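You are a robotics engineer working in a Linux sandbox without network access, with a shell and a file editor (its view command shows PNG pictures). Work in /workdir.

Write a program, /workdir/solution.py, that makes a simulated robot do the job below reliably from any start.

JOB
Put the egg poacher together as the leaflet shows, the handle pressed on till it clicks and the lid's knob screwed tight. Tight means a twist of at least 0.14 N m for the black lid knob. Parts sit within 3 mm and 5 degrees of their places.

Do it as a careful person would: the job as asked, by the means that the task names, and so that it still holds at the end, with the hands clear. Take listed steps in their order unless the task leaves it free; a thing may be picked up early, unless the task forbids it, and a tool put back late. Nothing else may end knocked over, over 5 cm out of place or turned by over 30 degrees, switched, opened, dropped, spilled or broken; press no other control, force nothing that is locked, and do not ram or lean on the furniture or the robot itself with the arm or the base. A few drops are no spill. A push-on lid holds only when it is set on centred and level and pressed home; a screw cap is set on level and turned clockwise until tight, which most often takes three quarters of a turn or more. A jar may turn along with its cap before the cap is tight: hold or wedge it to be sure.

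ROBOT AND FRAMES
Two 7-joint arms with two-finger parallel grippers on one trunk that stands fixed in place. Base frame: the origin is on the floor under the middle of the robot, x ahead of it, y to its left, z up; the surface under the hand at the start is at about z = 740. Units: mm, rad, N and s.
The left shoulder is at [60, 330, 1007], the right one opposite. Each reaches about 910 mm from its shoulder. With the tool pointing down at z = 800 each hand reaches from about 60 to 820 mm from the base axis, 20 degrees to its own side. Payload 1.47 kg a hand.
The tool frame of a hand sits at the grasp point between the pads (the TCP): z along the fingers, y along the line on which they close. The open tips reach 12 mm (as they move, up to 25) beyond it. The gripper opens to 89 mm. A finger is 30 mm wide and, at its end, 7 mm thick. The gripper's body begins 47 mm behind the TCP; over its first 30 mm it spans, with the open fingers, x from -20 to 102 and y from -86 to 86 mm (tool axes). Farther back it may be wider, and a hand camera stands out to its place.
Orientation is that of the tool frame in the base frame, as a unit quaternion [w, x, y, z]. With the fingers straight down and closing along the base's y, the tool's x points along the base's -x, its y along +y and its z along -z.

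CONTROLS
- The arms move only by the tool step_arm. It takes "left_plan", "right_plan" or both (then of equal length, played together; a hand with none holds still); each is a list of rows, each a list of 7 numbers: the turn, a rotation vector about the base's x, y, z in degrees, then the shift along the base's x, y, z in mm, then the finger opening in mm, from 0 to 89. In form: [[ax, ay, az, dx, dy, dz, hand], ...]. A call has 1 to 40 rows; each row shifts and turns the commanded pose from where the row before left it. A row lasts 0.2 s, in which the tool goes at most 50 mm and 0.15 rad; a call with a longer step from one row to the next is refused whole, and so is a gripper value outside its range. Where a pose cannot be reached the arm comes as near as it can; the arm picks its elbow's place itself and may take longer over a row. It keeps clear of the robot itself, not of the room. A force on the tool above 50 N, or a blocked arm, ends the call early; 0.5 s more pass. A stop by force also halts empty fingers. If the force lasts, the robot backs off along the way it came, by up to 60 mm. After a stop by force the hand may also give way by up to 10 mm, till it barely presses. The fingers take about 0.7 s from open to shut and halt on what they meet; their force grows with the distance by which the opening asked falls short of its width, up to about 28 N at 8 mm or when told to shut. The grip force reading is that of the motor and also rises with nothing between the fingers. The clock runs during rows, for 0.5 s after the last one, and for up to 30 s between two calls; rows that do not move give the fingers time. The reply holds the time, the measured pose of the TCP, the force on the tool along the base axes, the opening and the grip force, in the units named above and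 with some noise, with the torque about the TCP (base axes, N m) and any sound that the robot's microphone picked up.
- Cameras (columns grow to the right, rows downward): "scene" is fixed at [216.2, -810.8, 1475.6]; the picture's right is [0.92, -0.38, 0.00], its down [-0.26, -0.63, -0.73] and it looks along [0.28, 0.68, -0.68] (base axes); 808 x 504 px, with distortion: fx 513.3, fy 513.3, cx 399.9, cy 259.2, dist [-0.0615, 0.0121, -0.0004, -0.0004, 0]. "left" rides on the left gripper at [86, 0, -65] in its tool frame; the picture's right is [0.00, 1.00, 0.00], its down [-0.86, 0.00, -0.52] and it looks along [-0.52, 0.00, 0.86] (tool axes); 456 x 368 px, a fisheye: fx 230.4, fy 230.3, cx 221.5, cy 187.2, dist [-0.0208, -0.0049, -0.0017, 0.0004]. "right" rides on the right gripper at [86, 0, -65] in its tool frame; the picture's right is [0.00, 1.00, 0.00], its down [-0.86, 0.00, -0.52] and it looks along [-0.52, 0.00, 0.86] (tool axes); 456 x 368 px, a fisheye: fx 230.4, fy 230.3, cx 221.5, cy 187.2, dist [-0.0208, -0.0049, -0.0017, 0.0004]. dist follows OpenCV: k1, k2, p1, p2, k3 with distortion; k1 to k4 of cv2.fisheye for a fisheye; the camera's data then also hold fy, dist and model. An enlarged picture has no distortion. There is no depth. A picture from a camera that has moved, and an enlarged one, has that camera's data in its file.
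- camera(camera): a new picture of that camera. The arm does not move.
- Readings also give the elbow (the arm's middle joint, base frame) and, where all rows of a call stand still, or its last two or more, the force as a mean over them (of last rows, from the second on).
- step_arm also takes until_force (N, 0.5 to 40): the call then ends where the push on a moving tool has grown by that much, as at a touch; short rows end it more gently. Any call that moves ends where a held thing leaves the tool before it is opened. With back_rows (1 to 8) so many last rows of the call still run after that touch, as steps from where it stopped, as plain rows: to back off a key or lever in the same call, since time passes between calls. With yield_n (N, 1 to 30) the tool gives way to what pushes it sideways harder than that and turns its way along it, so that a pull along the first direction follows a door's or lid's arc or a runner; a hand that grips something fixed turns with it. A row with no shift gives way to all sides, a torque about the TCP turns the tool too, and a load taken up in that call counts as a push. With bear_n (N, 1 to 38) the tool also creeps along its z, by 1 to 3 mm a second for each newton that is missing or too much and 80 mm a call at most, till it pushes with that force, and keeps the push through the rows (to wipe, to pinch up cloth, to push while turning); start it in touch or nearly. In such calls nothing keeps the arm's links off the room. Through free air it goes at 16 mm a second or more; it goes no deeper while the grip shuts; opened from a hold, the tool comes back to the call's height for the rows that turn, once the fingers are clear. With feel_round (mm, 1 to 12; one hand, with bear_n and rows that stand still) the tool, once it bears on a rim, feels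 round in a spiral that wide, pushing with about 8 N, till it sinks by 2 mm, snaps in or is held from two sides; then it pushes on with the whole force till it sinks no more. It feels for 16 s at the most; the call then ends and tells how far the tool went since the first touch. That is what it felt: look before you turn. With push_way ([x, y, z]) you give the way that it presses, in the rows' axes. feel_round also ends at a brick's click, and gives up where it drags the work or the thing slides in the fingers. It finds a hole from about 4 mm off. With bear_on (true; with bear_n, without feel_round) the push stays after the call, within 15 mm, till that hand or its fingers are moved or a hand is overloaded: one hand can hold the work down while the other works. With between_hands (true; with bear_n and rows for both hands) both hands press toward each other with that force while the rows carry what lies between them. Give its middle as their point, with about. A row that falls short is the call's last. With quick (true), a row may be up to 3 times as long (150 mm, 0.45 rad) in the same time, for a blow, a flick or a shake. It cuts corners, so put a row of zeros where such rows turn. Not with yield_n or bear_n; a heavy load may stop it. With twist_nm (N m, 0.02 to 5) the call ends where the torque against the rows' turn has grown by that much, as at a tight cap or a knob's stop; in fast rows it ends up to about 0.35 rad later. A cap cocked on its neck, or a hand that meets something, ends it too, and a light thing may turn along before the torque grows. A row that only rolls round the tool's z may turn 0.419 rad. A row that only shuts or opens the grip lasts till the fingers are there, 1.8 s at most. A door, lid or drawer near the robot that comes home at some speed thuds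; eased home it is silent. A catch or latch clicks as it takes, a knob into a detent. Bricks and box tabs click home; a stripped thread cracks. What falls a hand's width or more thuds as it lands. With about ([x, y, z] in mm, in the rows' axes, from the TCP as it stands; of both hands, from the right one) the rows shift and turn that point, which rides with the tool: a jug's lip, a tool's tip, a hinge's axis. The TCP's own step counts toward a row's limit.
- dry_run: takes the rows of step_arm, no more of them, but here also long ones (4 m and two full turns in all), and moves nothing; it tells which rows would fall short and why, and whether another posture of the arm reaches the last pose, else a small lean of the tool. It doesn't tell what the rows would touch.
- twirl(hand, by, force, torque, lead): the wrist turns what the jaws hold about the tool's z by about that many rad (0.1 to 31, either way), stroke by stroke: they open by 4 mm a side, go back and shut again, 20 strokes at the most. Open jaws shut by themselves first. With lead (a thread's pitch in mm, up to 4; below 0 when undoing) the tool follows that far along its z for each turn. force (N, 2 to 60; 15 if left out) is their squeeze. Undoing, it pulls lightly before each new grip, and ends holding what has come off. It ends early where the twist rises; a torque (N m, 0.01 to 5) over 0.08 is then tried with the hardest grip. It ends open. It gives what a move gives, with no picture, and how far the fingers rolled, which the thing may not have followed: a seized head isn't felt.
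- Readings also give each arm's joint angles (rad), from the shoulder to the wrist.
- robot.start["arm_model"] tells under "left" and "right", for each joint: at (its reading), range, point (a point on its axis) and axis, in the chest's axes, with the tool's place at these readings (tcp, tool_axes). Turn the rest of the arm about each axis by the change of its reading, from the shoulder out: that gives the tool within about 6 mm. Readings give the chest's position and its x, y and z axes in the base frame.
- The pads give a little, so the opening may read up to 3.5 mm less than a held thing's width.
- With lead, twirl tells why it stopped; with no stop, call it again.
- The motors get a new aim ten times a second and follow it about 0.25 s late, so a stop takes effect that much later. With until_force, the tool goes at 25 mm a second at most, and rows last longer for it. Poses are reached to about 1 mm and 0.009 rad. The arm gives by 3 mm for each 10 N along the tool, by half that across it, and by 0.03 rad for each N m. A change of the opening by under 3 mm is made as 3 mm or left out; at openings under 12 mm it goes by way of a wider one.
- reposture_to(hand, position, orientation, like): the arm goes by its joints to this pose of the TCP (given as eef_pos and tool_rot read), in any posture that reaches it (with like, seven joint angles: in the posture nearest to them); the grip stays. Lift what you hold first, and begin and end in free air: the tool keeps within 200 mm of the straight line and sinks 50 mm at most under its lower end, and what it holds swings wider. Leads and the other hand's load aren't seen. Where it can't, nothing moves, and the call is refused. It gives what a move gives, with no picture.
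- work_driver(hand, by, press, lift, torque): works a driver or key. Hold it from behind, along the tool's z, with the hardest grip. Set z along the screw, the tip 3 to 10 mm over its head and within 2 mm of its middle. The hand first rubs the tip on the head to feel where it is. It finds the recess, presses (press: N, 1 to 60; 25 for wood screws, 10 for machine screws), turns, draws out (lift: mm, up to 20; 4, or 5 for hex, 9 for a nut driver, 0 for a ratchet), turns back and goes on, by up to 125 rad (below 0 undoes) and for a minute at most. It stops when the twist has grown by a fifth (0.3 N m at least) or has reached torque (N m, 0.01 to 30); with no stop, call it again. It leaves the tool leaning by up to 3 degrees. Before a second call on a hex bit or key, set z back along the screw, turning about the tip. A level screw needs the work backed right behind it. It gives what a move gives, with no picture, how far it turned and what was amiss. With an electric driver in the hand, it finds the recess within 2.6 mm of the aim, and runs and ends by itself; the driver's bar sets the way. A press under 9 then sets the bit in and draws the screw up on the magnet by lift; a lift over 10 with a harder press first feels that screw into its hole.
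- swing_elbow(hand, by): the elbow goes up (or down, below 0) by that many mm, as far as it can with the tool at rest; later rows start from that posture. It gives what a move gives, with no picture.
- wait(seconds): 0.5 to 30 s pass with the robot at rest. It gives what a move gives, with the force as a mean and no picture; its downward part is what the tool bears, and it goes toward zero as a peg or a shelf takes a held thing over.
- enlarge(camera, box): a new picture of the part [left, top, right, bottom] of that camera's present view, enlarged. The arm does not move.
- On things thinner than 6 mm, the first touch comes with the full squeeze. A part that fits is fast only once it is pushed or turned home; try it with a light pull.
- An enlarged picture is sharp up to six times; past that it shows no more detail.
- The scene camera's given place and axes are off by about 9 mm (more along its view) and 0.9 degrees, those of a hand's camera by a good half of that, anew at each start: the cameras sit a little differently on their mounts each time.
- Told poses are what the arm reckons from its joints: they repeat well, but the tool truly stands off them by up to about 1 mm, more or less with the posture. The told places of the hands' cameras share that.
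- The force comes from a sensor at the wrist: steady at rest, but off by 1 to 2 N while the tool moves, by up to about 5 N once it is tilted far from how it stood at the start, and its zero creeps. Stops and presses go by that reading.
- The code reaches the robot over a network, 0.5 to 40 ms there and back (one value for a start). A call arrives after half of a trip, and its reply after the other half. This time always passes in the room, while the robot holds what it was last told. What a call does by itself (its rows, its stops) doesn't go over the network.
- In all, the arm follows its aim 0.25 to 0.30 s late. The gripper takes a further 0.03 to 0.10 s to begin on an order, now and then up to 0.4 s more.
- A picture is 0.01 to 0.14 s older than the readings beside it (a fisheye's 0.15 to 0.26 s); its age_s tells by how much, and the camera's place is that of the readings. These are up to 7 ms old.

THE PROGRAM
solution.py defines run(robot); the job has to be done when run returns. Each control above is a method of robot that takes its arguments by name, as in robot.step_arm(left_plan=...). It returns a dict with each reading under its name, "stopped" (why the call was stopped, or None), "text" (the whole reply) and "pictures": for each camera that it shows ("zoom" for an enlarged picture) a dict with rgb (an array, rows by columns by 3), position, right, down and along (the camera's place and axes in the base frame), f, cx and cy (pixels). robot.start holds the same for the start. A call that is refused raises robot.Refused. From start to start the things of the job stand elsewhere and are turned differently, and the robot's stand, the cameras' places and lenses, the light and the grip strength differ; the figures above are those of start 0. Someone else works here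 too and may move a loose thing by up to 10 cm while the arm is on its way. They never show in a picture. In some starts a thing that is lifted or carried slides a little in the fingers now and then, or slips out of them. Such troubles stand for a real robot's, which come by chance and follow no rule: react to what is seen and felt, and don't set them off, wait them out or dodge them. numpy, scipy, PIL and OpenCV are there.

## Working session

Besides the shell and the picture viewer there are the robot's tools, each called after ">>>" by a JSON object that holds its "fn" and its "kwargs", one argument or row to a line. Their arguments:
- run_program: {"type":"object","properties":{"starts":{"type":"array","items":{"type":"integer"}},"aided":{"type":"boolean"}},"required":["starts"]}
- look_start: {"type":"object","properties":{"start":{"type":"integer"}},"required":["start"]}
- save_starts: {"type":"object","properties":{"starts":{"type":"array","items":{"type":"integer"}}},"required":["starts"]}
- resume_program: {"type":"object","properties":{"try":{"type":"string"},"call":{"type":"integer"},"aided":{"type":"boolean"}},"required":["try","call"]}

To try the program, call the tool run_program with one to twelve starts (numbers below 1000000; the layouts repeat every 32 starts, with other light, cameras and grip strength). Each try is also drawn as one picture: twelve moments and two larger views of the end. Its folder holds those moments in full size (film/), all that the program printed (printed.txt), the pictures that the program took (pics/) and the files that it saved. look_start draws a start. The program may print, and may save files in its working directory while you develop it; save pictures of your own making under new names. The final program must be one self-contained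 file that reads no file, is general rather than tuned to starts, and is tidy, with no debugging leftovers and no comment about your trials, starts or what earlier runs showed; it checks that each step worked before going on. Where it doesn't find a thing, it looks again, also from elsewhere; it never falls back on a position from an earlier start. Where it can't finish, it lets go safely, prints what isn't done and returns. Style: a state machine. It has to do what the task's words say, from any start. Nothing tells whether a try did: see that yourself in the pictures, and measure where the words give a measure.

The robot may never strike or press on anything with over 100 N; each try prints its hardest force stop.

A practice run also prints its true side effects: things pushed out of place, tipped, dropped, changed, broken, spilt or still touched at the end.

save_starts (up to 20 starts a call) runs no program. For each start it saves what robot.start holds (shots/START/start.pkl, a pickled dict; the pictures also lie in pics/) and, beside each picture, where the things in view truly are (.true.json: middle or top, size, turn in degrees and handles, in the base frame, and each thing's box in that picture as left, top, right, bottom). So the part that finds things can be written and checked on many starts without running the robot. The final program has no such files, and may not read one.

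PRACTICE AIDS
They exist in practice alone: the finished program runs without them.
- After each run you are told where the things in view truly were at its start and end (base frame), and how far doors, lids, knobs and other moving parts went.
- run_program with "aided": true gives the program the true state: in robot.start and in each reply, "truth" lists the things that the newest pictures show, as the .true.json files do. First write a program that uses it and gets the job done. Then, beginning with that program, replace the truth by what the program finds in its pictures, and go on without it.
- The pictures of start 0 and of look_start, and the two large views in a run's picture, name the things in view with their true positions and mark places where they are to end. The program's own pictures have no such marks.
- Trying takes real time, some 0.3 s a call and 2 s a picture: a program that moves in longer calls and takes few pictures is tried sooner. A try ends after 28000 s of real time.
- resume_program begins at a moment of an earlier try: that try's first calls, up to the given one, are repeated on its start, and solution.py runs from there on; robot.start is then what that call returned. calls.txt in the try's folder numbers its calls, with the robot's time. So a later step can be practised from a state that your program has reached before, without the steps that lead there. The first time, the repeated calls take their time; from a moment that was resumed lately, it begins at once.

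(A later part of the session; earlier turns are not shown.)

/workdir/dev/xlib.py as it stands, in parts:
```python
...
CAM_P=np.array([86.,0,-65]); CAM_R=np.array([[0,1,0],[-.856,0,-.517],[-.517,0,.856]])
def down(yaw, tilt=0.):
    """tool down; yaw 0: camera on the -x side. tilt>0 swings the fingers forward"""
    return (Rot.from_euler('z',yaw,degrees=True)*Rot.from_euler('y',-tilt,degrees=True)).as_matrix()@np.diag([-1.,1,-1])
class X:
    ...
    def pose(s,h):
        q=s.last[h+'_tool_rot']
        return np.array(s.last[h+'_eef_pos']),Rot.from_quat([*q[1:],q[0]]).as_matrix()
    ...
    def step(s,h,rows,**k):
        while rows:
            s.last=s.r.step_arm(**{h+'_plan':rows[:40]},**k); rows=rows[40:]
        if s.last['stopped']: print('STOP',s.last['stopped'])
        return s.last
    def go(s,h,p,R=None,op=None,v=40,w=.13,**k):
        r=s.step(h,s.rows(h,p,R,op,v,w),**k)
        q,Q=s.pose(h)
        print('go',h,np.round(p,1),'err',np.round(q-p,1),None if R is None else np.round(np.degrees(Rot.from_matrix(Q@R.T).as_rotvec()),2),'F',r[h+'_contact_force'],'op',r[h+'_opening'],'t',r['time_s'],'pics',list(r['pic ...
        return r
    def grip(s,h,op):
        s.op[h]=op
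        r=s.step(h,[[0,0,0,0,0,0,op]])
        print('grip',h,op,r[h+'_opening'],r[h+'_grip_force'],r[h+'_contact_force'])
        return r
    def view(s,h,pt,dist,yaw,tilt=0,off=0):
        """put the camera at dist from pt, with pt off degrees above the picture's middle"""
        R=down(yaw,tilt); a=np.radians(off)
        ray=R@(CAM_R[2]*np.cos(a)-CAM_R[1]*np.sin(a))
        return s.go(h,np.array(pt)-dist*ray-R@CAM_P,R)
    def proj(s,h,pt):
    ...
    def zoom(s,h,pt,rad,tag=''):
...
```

>>> {"fn": "run_program", "kwargs": {
  "starts": [0],
  "aided": true
}}

```text
start 0: the program ran to its end; ended at 5 s after 8 calls; force stops 0; side effects: none; picture: runs/003_start0/film.png
truly, at the start (base frame, mm): steel poaching pan middle [614.0, -53.0, 772.0], turned -51.0 degrees; cup rack middle [564.0, -221.0, 756.0], turned -50.0 degrees; black poaching cup middle [714.0, 110.0, 761.0], turned -56.0 degrees; black poaching cup middle [718.0, 261.0, 761.0], turned 68.0 degrees; black poaching cup middle [643.0, 393.0, 761.0], turned 9.0 degrees; black poaching cup middle [462.0, 410.0, 761.0], turned -142.0 degrees; glass poacher lid middle [510.0, 212.0, 766.0], turned -93.0 degrees; black lid knob middle [640.0, -413.0, 754.0], turned 78.0 degrees; clip-on pan handle middle [517.0, -510.0, 749.0], turned 148.0 degrees
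truly, at the end (base frame, mm): steel poaching pan middle [614.0, -53.0, 772.0], turned -51.0 degrees; cup rack middle [564.0, -221.0, 756.0], turned -50.0 degrees; black poaching cup middle [714.0, 110.0, 761.0], turned -56.0 degrees; black poaching cup middle [718.0, 261.0, 761.0], turned 68.0 degrees; black poaching cup middle [643.0, 393.0, 761.0], turned 9.0 degrees; black poaching cup middle [462.0, 410.0, 761.0], turned -142.0 degrees; glass poacher lid middle [510.0, 212.0, 766.0], turned -93.0 degrees; black lid knob middle [640.0, -413.0, 754.0], turned 78.0 degrees; clip-on pan handle middle [517.0, -510.0, 749.0], turned 148.0 degrees; leaflet middle [898.0, -59.0, 873.0], turned -90.0 degrees
go left [ 400  400 1050] err [-0.5 -0.4 -0.7] [-0.11  0.   -0.11] F [0.0, -0.3, 0.2] op 88.7 t 1.8 pics []
go right [ 660  -20 1000] err [ 1.  -0.5  0.5] [-0.18 -0.02 -0.18] F [-0.8, -1.3, 0.6] op 88.7 t 4.5 pics []
time_s: 4.5
left_eef_pos: [399.7, 399.5, 1049.5]
left_tool_rot: [0.0, 0.0, 1.0, 0.001]
left_contact_force: [0.2, 0.2, 0.0]
left_ft_torque: [-0.04, 0.03, 0.0]
left_opening: 88.7
left_grip_force: 0.0
left_joint angles: [0.592, -0.576, -0.607, 2.224, -0.321, 1.417, -3.026]
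left_elbow: [-25.8, 423.9, 1275.9]
right_eef_pos: [661.0, -20.5, 1000.5]
right_tool_rot: [0.301, 0.001, 0.954, -0.002]
right_contact_force: [-0.8, -1.3, 0.6]
right_ft_torque: [0.16, -0.06, 0.09]
right_opening: 88.7
right_grip_force: 0.0
right_joint angles: [0.946, 0.382, -0.471, 1.716, -0.258, 0.565, -2.407]
right_elbow: [169.0, -220.1, 1261.2]
right joints allow a turn about the tool's z of: [6.283, -0.698]
chest position: [-0.0, -0.1, 1006.8]
chest axes: [[1.0, 0.0, 0.0], [0.0, 1.0, 0.0], [0.0, 0.0, 1.0]]
dict_keys(['stopped', 'text', 'taken', 'truth', 'pictures']) taken
```

```bash
cd /workdir; ls runs/003_start0/pics; cat runs/003_start0/calls.txt | cut -c1-300; cat > dev/mont.py <<'EOF'
import sys,cv2,numpy as np,os
def mont(files,out,cols=3,rot=False,scale=1.0,gain=1.0):
    ims=[]
    for f in files:
        im=cv2.imread(f)
        if rot: im=im[::-1,::-1].copy()
        if gain!=1: im=(255*(im/255.)**(1/gain)).astype(np.uint8)
        if scale!=1: im=cv2.resize(im,None,fx=scale,fy=scale,interpolation=cv2.INTER_AREA if scale<1 else cv2.INTER_CUBIC)
        cv2.putText(im,os.path.basename(f)[:-4],(3,14),0,.5,(0,255,255),1)
        ims.append(im)
    h=max(i.shape[0] for i in ims); w=max(i.shape[1] for i in ims)
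    rows=-(-len(ims)//cols)
    M=np.zeros((rows*h,cols*w,3),np.uint8)
    for k,im in enumerate(ims): M[k//cols*h:k//cols*h+im.shape[0],k%cols*w:k%cols*w+im.shape[1]]=im
    cv2.imwrite(out,M)
if __name__=='__main__':
    import argparse
    p=argparse.ArgumentParser(); p.add_argument('files',nargs='+'); p.add_argument('-o',default='/tmp/m.png'); p.add_argument('-c',type=int,default=3); p.add_argument('-r',action='store_true'); p.add_argument('-s',type=float,default=1); p.add_argument('-g',type=float,default=1)
    a=p.parse_args(); mont(a.files,a.o,a.c,a.r,a.s,a.g)
EOF
python3 dev/mont.py runs/003_start0/pics/00[1-9]*.png -r
```

```text
000_left.json
000_left.png
000_right.json
000_right.png
000_scene.json
000_scene.png
003_right.json
003_right.png
004_zoom.json
004_zoom.png
005_zoom.json
005_zoom.png
006_zoom.json
006_zoom.png
007_zoom.json
007_zoom.png
008_zoom.json
008_zoom.png
1 1.8 s step_arm
2 4.5 s step_arm
3 4.5 s camera
4 4.5 s enlarge
5 4.6 s enlarge
6 4.6 s enlarge
7 4.6 s enlarge
8 4.6 s enlarge
```

View /tmp/m.png

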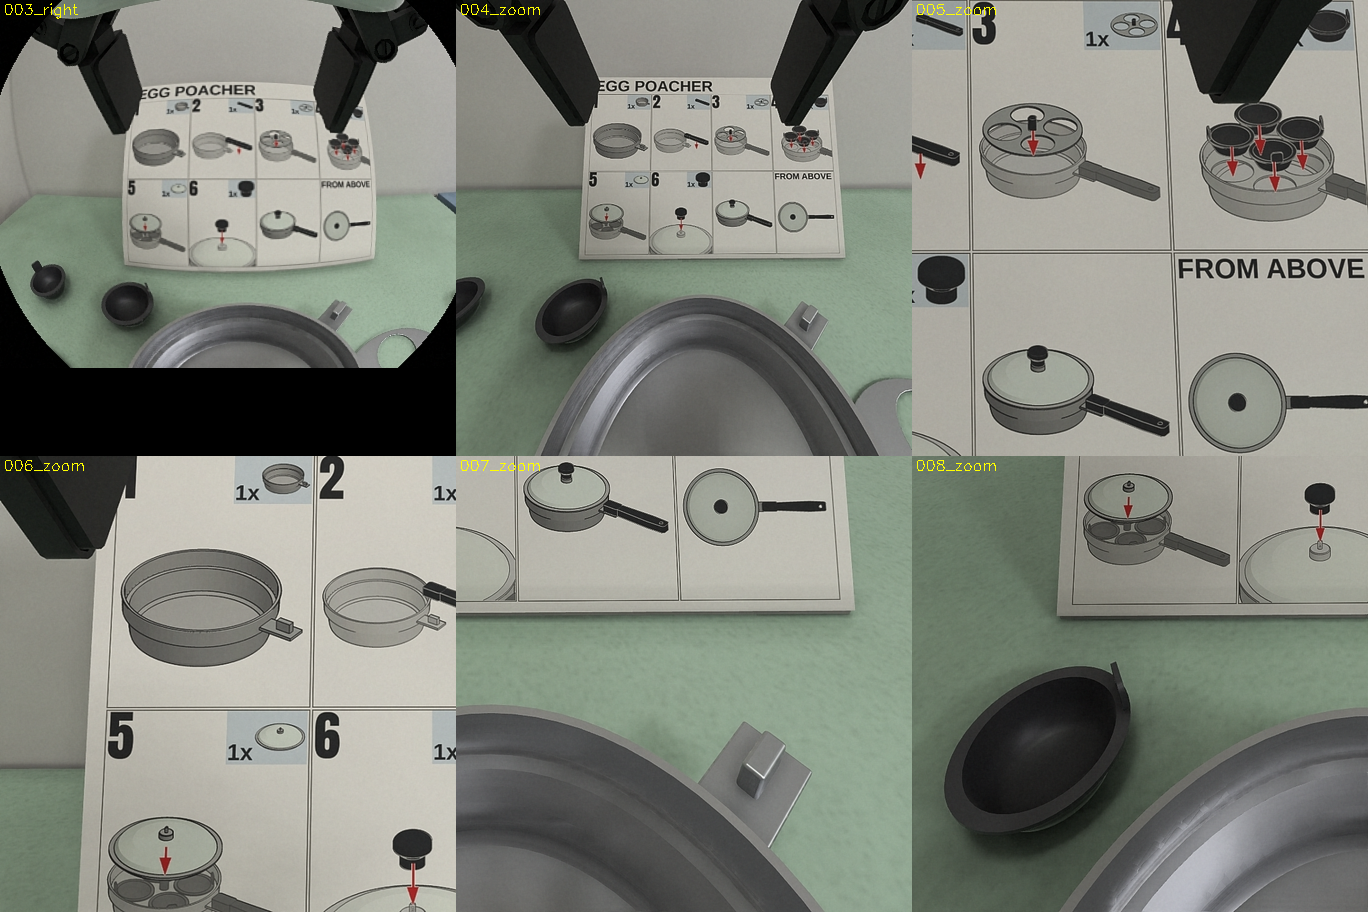

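```bash
cd /workdir; cat > dev/e1.py <<'EOF'
def run(robot):
    x=X(robot)
    x.go('left',[400,400,1050],down(0))
    r=x.go('right',[660,-20,1000],down(0,35))
    for i,b in enumerate([[88,185,148,245],[150,190,210,250],[208,190,268,250],[275,105,335,165]]):
        robot.enlarge(camera='right',box=b)
    pan=np.array([599.2,-34.7,790]); lug=pan+130*np.array([np.cos(np.radians(-51)),np.sin(np.radians(-51)),0])
    x.go('right',[600,-100,1000],down(0))
    for k,yaw in enumerate([0,-51,39]):
        x.view('right',pan,300,yaw,0,12); x.zoom('right',pan,160,f'pan{k}')
        x.view('right',lug,200,yaw,0,5); x.zoom('right',lug,45,f'lug{k}')
    for k,yaw in enumerate([0,60]):
        p=[564,-221,745]
        x.view('right',p,280,yaw,0,12); x.zoom('right',p,110,f'rack{k}'); x.zoom('right',[564,-221,755],35,f'post{k}')
    for k,yaw in enumerate([60,0]):
        p=[640,-413,754]
        x.view('right',p,170,yaw,0,0); x.zoom('right',p,35,f'knob{k}')
    for k,yaw in enumerate([-32,58]):
        p=[517,-510,750]
        x.view('right',p,250,yaw,0,10); x.zoom('right',p,100,f'handle{k}')
    x.go('right',[400,-400,1000],down(0))
    for k,yaw in enumerate([0,-60]):
        p=[510,212,765]
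        x.view('left',p,280,yaw,0,12); x.zoom('left',p,120,f'lid{k}')
        x.view('left',p,190,yaw,0,0); x.zoom('left',[510,212,778],30,f'stud{k}')
    for k,yaw in enumerate([-81,9,-36]):
        p=[643,393,761]
        x.view('left',p,180,yaw,0,5); x.zoom('left',p,50,f'cup{k}')
EOF
cat dev/xlib.py dev/e1.py > solution.py
```

```text
(no output)
```

>>> {"fn": "run_program", "kwargs": {
  "starts": [0],
  "aided": true
}}

```text
start 0: the program ran to its end; ended at 48 s after 48 calls; force stops 0; side effects: none; picture: runs/004_start0/film.png
truly, at the start (base frame, mm): steel poaching pan middle [614.0, -53.0, 772.0], turned -51.0 degrees; cup rack middle [564.0, -221.0, 756.0], turned -50.0 degrees; black poaching cup middle [714.0, 110.0, 761.0], turned -56.0 degrees; black poaching cup middle [718.0, 261.0, 761.0], turned 68.0 degrees; black poaching cup middle [643.0, 393.0, 761.0], turned 9.0 degrees; black poaching cup middle [462.0, 410.0, 761.0], turned -142.0 degrees; glass poacher lid middle [510.0, 212.0, 766.0], turned -93.0 degrees; black lid knob middle [640.0, -413.0, 754.0], turned 78.0 degrees; clip-on pan handle middle [517.0, -510.0, 749.0], turned 148.0 degrees
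truly, at the end (base frame, mm): steel poaching pan middle [614.0, -53.0, 772.0], turned -51.0 degrees; cup rack middle [564.0, -221.0, 756.0], turned -50.0 degrees; black poaching cup middle [714.0, 110.0, 761.0], turned -56.0 degrees; black poaching cup middle [718.0, 261.0, 761.0], turned 68.0 degrees; black poaching cup middle [643.0, 393.0, 761.0], turned 9.0 degrees; black poaching cup middle [462.0, 410.0, 761.0], turned -142.0 degrees; glass poacher lid middle [510.0, 212.0, 766.0], turned -93.0 degrees; black lid knob middle [640.0, -413.0, 754.0], turned 78.0 degrees; clip-on pan handle middle [517.0, -510.0, 749.0], turned 148.0 degrees
.1, -0.2, 0.3] op 88.7 t 1.8 pics []
go right [ 660  -20 1000] err [0.3 0.3 0.3] [-0.22  0.2  -0.07] F [-0.8, -1.3, 0.4] op 88.7 t 4.5 pics []
go right [ 600 -100 1000] err [-0.6  0.2 -0.5] [ 0.   -0.34 -0.11] F [0.0, 0.1, -0.2] op 88.7 t 7.0 pics []
go right [ 586.9  -34.7 1008.4] err [ 0.4 -1.1 -0.2] [0.   0.11 0.11] F [0.0, -0.3, -0.4] op 88.7 t 7.9 pics []
go right [ 678.9 -135.7  904.6] err [-0.4  1.5  1.3] [0.34 0.11 0.34] F [0.0, 0.4, 0.2] op 88.7 t 9.5 pics []
go right [ 591.4  -25.1 1008.4] err [-0.  -0.6 -1. ] [-0.16  0.2  -0.34] F [0.0, 0.0, -0.1] op 88.7 t 11.8 pics []
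go right [ 679.7 -134.1  904.6] err [0.7 0.5 0.1] [ 0.   -0.26 -0.18] F [0.0, 0.0, -0.1] op 88.7 t 14.2 pics []
go right [ 589.6  -42.5 1008.4] err [-0.6 -0.3 -1.5] [0.07 0.15 0.15] F [0.2, 0.0, -0.2] op 88.7 t 18.1 pics []
go right [ 679.4 -137.   904.6] err [-0.4  0.5  1.2] [-0.29 -0.22  0.15] F [0.0, 0.1, 0.0] op 88.7 t 20.5 pics []
go right [ 558.2 -221.   944.5] err [0.7 0.  0.2] [ 0.11 -0.11 -0.11] F [0.0, -0.5, -0.5] op 88.7 t 22.5 pics []
go right [ 561.1 -226.   944.5] err [-0.3 -0.4 -0.2] [ 0.36  0.07 -5.74] F [0.1, -0.3, 0.0] op 88.7 t 24.9 pics []
go right [ 639.1 -414.6  834.5] err [-78.4 187.4 109.6] [ 0.1   0.06 -5.74] F [-0.1, 0.0, -0.1] op 88.7 t 26.5 pics []
go right [ 638.1 -413.   834.5] err [ 0.6 -0.1 -0.6] [-0.11  0.34  0.  ] F [0.0, 0.6, 0.6] op 88.7 t 28.7 pics []
go right [ 513.5 -507.8  918.2] err [-0.1 -0.4  0.3] [ 0.11 -0.03 -0.27] F [-0.2, 0.0, -0.2] op 88.7 t 30.5 pics []
go right [ 514.8 -513.5  918.2] err [-1.7  2.9 -1. ] [  0.06  -0.1  -35.16] F [-0.3, 0.4, 0.1] op 88.7 t 32.9 pics []
go right [ 400 -400 1000] err [0.4 0.4 0. ] [-0.11 -0.34  0.  ] F [0.1, -0.2, 0.0] op 88.7 t 34.5 pics []
go left [504.2 212.  964.5] err [ 0.5 -0.2  0.2] [0.23 0.11 0.  ] F [0.0, 0.1, 0.2] op 88.7 t 36.2 pics []
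go left [497.8 212.  862.6] err [0.  0.7 0.3] [-0.46  0.11  0.  ] F [0.6, -0.1, 0.0] op 88.7 t 37.4 pics []
go left [507.1 217.  964.5] err [-0.1  0.3  1.1] [-0.74 -0.37 -0.1 ] F [-0.1, -0.4, 0.4] op 88.7 t 41.7 pics []
go left [503.9 222.6 862.6] err [-0.9 -1.2 -0.9] [ 0.27  0.24 -0.1 ] F [0.4, -0.1, 0.2] op 88.7 t 42.9 pics []
go left [644.1 386.4 857.6] err [-139.7 -162.8    3.3] [ 0.31  0.19 20.9 ] F [0.0, 0.1, 0.0] op 88.7 t 43.7 pics []
go left [649.6 394.1 857.6] err [-0.4 -0.3  0.3] [0.19 0.47 0.4 ] F [0.1, 0.0, -0.2] op 88.7 t 46.3 pics []
go left [648.4 389.  857.6] err [-0.   0.6  0.9] [-0.07  0.14  7.87] F [-0.1, 0.2, 0.0] op 88.7 t 48.3 pics []
```

```bash
cd /workdir; ls runs/004_start0 | head -80 | tr '\n' ' '; cd runs/004_start0; python3 ../../dev/mont.py pics/00[3-6]_zoom.png -r -c 4 -o /tmp/m1.png -g 1.5; python3 ../../dev/mont.py z_pan?.png z_lug?.png z_rack0.png z_post0.png z_knob1.png z_handle?.png z_lid0.png -c 4 -o /tmp/m2.png -g 1.3
```

```text
calls.txt film film.png pics printed.txt solution.py z_cup0.json z_cup0.png z_cup1.json z_cup1.png z_cup2.json z_cup2.png z_handle0.json z_handle0.png z_handle1.json z_handle1.png z_knob0.json z_knob0.png z_knob1.json z_knob1.png z_lid0.json z_lid0.png z_lid1.json z_lid1.png z_lug0.json z_lug0.png z_lug1.json z_lug1.png z_lug2.json z_lug2.png z_pan0.json z_pan0.png z_pan1.json z_pan1.png z_pan2.json z_pan2.png z_post0.json z_post0.png z_post1.json z_post1.png z_rack0.json z_rack0.png z_rack1.json z_rack1.png z_stud0.json z_stud0.png z_stud1.json z_stud1.png 
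```

View /tmp/m1.png

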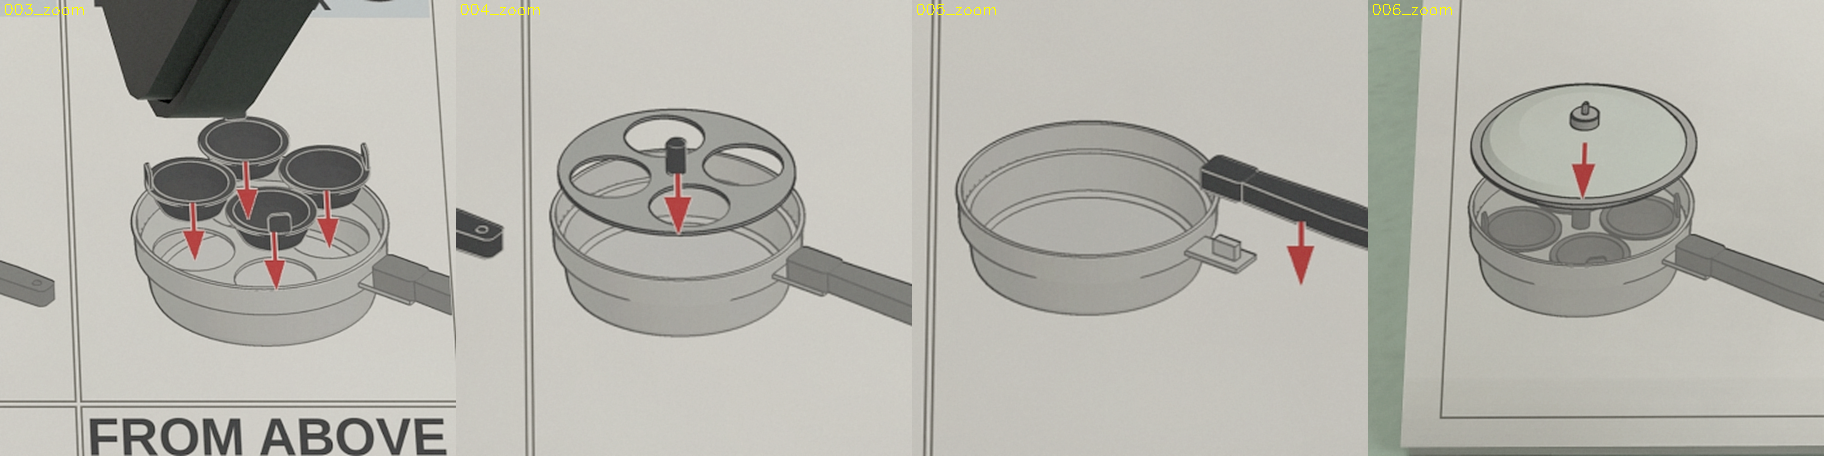

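View /tmp/m2.png

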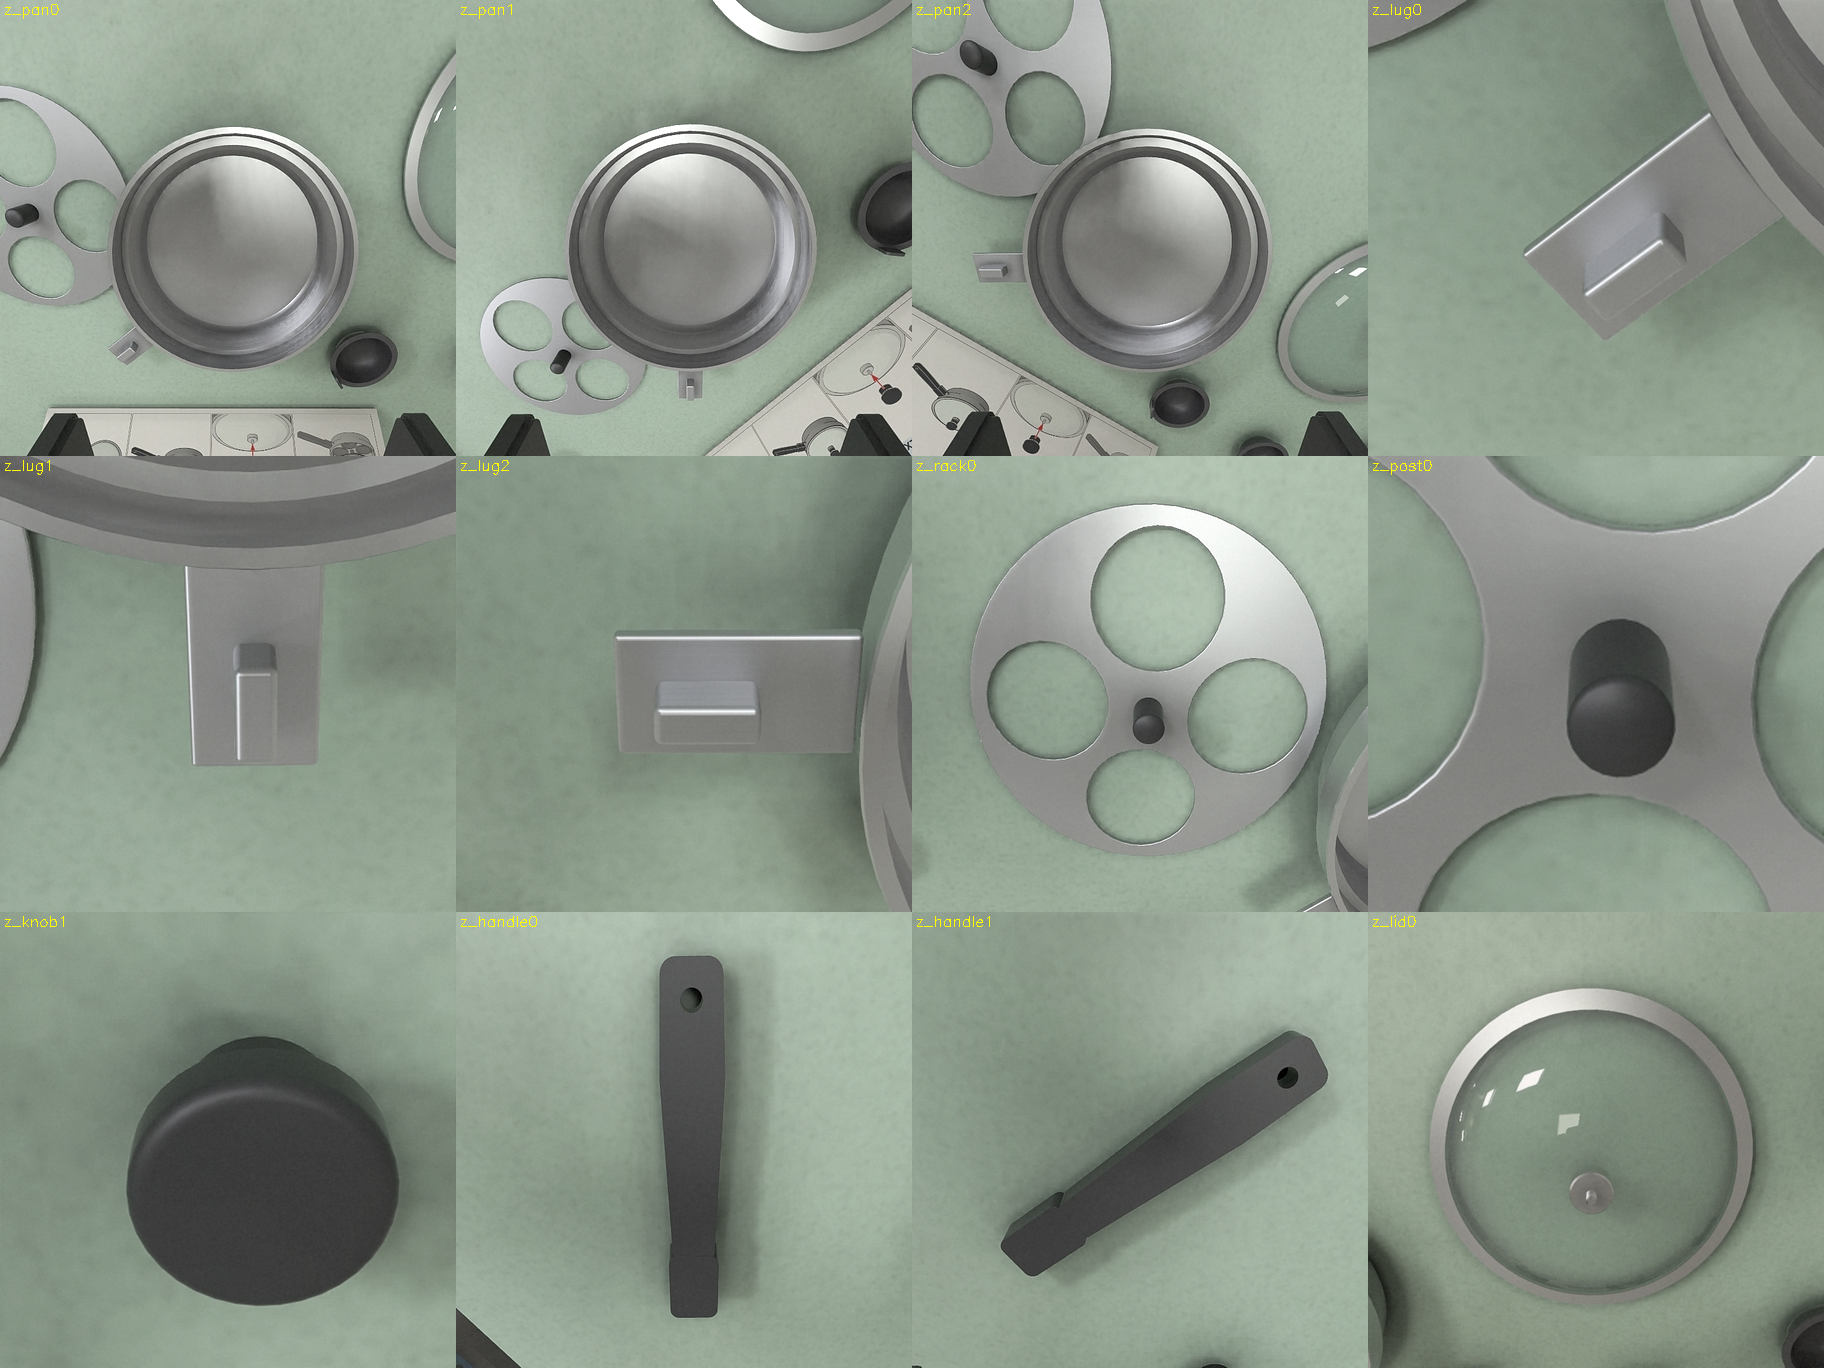

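```bash
cd /workdir
python3 - <<'EOF'
import re
s=open('/workdir/dev/xlib.py').read()
s=s.replace("""    def grip(s,h,op):""","""    def yaw(s,h):
        p,R=s.pose(h); az=s.az(h,p); q7=np.degrees(s.last[h+'_joint angles'][6])
        est=az-180-q7 if h=='right' else az+180+q7
        y=np.degrees(np.arctan2(-R[0,1],R[1,1]))
        return est+(y-est+180)%360-180
    def az(s,h,p): return np.degrees(np.arctan2(p[1]-(330 if h=='left' else -330),p[0]-60))
    def to(s,h,p,yaw,tilt=0,op=None,v=40,still=2):
        p=np.array(p,float); mid=s.az(h,p)+(180 if h=='left' else -180)
        y0=s.yaw(h); c=[yaw+360*k for k in range(-2,3) if abs(yaw+360*k-mid)<195]; y1=min(c,key=lambda y:abs(y-y0)+3*max(0,abs(y-mid)-170))
        p0,R0=s.pose(h); t0=np.degrees(np.arctan2(R0[2,0],-R0[2,2]))*-1
        n=int(max(1,np.ceil(np.linalg.norm(p-p0)/v),np.ceil((abs(y1-y0)+abs(tilt-t0))/7.5)))
        if op is not None:s.op[h]=op
        rows=[];Rp=R0
        for i in range(1,n+1):
            R=down(y0+(y1-y0)*i/n,t0+(tilt-t0)*i/n)
            rows.append([*map(float,Rot.from_matrix(R@Rp.T).as_rotvec(degrees=True)),*map(float,(p-p0)/n),float(min(89,s.op[h]))]);Rp=R
        rows+=[[0,0,0,0,0,0,float(min(89,s.op[h]))]]*still
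        r=s.step(h,rows); q,Q=s.pose(h)
        print('to',h,np.round(p,1),round(y1),'err',np.round(q-p,1),np.round(np.degrees(Rot.from_matrix(Q@R.T).as_rotvec()),2),'F',r[h+'_contact_force'],'op',r[h+'_opening'],'t',r['time_s'],r[h+'_joint angles'])
        return r
    def grip(s,h,op):""")
s=s.replace("return s.go(h,np.array(pt)-dist*ray-R@CAM_P,R)","return s.to(h,np.array(pt)-dist*ray-R@CAM_P,yaw,tilt)")
open('/workdir/dev/xlib.py','w').write(s)
EOF
cat > dev/e1.py <<'EOF'
def run(robot):
    x=X(robot)
    x.to('left',[400,400,1050],0)
    pan=np.array([599.2,-34.7,790]); lug=pan+130*np.array([np.cos(np.radians(-51)),np.sin(np.radians(-51)),0])
    rack=[564,-221,742]
    for k,(yaw,tilt,d) in enumerate([(-10,0,260),(-90,0,260),(-180,0,260),(-270,0,260),(-270,0,180),(-180,0,180),(-90,0,180),(-10,0,180),(-10,25,230),(-90,25,230),(-45,-20,230)]):
        x.view('right',rack,d,yaw,tilt,12); x.zoom('right',rack,100,f'rack{k}')
    x.to('right',[600,-200,1000],-60)
    for k,(yaw,tilt,d) in enumerate([(-51,0,200),(-141,0,200),(-231,0,200),(-321,0,200),(-321,40,200),(-291,30,200)]):
        x.view('right',lug,d,yaw,tilt,0); x.zoom('right',lug,45,f'lug{k}'); x.zoom('right',pan,130,f'pan{k}')
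    x.to('right',[600,-400,1000],-122)
    hd=np.array([517,-510,750.]); head=hd-70*np.array([np.cos(np.radians(148)),np.sin(np.radians(148)),0])
    for k,(yaw,tilt,d) in enumerate([(-122,-20,230),(-32,-20,230),(-32,30,230),(-302,35,240)]):
        if k==3: x.to('right',[520,-500,1000],yaw)
        x.view('right',hd,d,yaw,tilt,0); x.zoom('right',hd,95,f'handle{k}'); x.zoom('right',head,35,f'head{k}')
    x.to('right',[640,-400,1000],-30)
    for k,(yaw,tilt,d) in enumerate([(-30,40,230),(-30,0,170),(-120,0,170)]):
        x.view('right',[640,-413,754],d,yaw,tilt,0); x.zoom('right',[640,-413,754],35,f'knob{k}')
    x.to('right',[400,-400,1000],-30)
EOF
cat dev/xlib.py dev/e1.py > solution.py
```

```text
(no output)
```

>>> {"fn": "run_program", "kwargs": {
  "starts": [0],
  "aided": true
}}

```text
start 0: the program ran to its end; ended at 101 s after 66 calls; force stops 0; side effects: none; picture: runs/005_start0/film.png
truly, at the start (base frame, mm): steel poaching pan middle [614.0, -53.0, 772.0], turned -51.0 degrees; cup rack middle [564.0, -221.0, 756.0], turned -50.0 degrees; black poaching cup middle [714.0, 110.0, 761.0], turned -56.0 degrees; black poaching cup middle [718.0, 261.0, 761.0], turned 68.0 degrees; black poaching cup middle [643.0, 393.0, 761.0], turned 9.0 degrees; black poaching cup middle [462.0, 410.0, 761.0], turned -142.0 degrees; glass poacher lid middle [510.0, 212.0, 766.0], turned -93.0 degrees; black lid knob middle [640.0, -413.0, 754.0], turned 78.0 degrees; clip-on pan handle middle [517.0, -510.0, 749.0], turned 148.0 degrees
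truly, at the end (base frame, mm): steel poaching pan middle [614.0, -53.0, 772.0], turned -51.0 degrees; cup rack middle [564.0, -221.0, 756.0], turned -50.0 degrees; black poaching cup middle [714.0, 110.0, 761.0], turned -56.0 degrees; black poaching cup middle [718.0, 261.0, 761.0], turned 68.0 degrees; black poaching cup middle [643.0, 393.0, 761.0], turned 9.0 degrees; black poaching cup middle [462.0, 410.0, 761.0], turned -142.0 degrees; glass poacher lid middle [510.0, 212.0, 766.0], turned -93.0 degrees; black lid knob middle [640.0, -413.0, 754.0], turned 78.0 degrees; clip-on pan handle middle [517.0, -510.0, 749.0], turned 148.0 degrees
 t 41.8 [0.576, 0.824, -0.457, 1.11, 0.346, 1.283, -0.536]
to right [ 692.  -149.3  896.2] -231 err [-0.4  0.7 -0.7] [ 0.1  -0.05  0.07] F [0.0, 0.2, -0.1] op 88.7 t 45.5 [0.71, 0.843, -0.721, 1.19, 0.539, 1.292, 0.909]
to right [ 667.5 -146.7  896.2] -321 err [-0.2 -0.   0.6] [ 0.18  0.18 -0.1 ] F [-0.1, 0.2, -0.1] op 88.7 t 49.1 [0.923, 0.883, -1.012, 1.325, 0.744, 1.326, 2.374]
to right [ 617.6 -187.1  860.2] -321 err [ 0.4 -0.5  0. ] [ 0.2  -0.1  -0.17] F [-1.5, -1.7, -0.2] op 88.7 t 51.3 [1.019, 0.405, -0.834, 2.162, 1.625, 0.517, 1.356]
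to right [ 656.6 -199.4  873.3] -291 err [-0.5  0.2  0. ] [-0.01 -0.1  -0.03] F [-1.1, -1.1, -0.6] op 88.7 t 53.5 [0.785, 0.614, -0.857, 1.785, 1.161, 1.042, 1.319]
to right [ 600. -400. 1000.] -122 err [-0.8  0.9  0.3] [-0.14 -0.21 -0.  ] F [-0.2, 0.2, -0.2] op 88.7 t 60.0 [0.457, 0.279, -0.674, 1.662, 0.18, 1.258, -1.265]
to right [ 509.5 -522.   885.2] -122 err [-0.1  0.2  0.2] [-0.04 -0.04  0.17] F [-0.8, -0.8, -0.2] op 88.7 t 61.9 [0.192, 0.223, -0.766, 2.101, 0.621, 0.977, -1.957]
to right [ 529.  -517.5  885.2] -32 err [0.1 0.6 0.3] [ 0.04  0.13 -0.08] F [-0.3, 0.5, -0.9] op 88.7 t 65.4 [-0.248, 0.482, -0.194, 1.607, 0.134, 1.412, -3.061]
to right [ 436.9 -460.   847.8] -32 err [-0.7 -0.5 -0.4] [ 0.19  0.05 -0.03] F [-0.4, -0.7, 0.5] op 88.7 t 67.9 [-0.585, -0.169, 0.098, 2.78, -1.141, 0.023, -1.93]
to right [ 520. -500. 1000.] -302 err [ 0.9 -0.3 -1.1] [ 0.02 -0.51  0.31] F [0.0, 0.1, -0.3] op 88.7 t 77.5 [-0.447, 0.047, 0.094, 1.895, 0.0, 1.192, 1.772]
to right [ 457.8 -604.8  843.2] -302 err [ 0.  -0.2  0.8] [ 0.08  0.08 -0.27] F [-1.2, -1.4, -0.6] op 88.7 t 79.4 [-0.864, 0.342, 0.024, 2.028, 0.668, 1.07, 0.878]
to right [ 640. -400. 1000.] -30 err [-1.8 -0.1 -0.1] [ 0.08 -0.14 -0.13] F [-0.3, 0.1, -0.3] op 88.7 t 89.2 [-0.691, 0.466, 0.749, 1.456, -0.319, 1.342, -2.539]
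to right [ 544.8 -358.   833.9] -30 err [-0.2  0.3 -0.6] [0.23 0.26 0.09] F [-0.4, -0.9, 0.7] op 88.7 t 91.5 [-0.611, 0.147, 0.564, 2.436, -1.759, 0.361, -1.045]
to right [ 638.4 -412.1  834.5] -30 err [-0.2 -0.3  0.1] [-0.28 -0.16  0.09] F [-0.1, 0.2, -0.3] op 88.7 t 93.7 [-0.723, 0.648, 0.707, 1.705, -0.497, 0.972, -2.449]
to right [ 640.9 -411.4  834.5] -120 err [-0.5  0.2  0.5] [0.2  0.11 0.1 ] F [0.0, 0.3, 0.0] op 88.7 t 97.2 [-0.48, 0.569, 0.407, 1.702, -0.265, 0.929, -1.019]
to right [ 400. -400. 1000.] -30 err [-0.2  0.7  0. ] [ 0.24 -0.42  0.09] F [0.0, 0.1, -0.2] op 88.7 t 100.8 [-0.667, -0.485, 0.393, 2.368, 0.197, 1.227, -3.004]
```

```bash
cd /workdir/runs/005_start0; python3 ../../dev/mont.py z_lug4.png z_lug5.png z_pan4.png z_head2.png z_head3.png z_handle3.png z_knob0.png ../004_start0/z_stud1.png ../004_start0/z_cup1.png ../004_start0/z_cup2.png z_rack8.png z_head1.png -c 4 -o /tmp/m2.png -g 1.5
```

```text
(no output)
```

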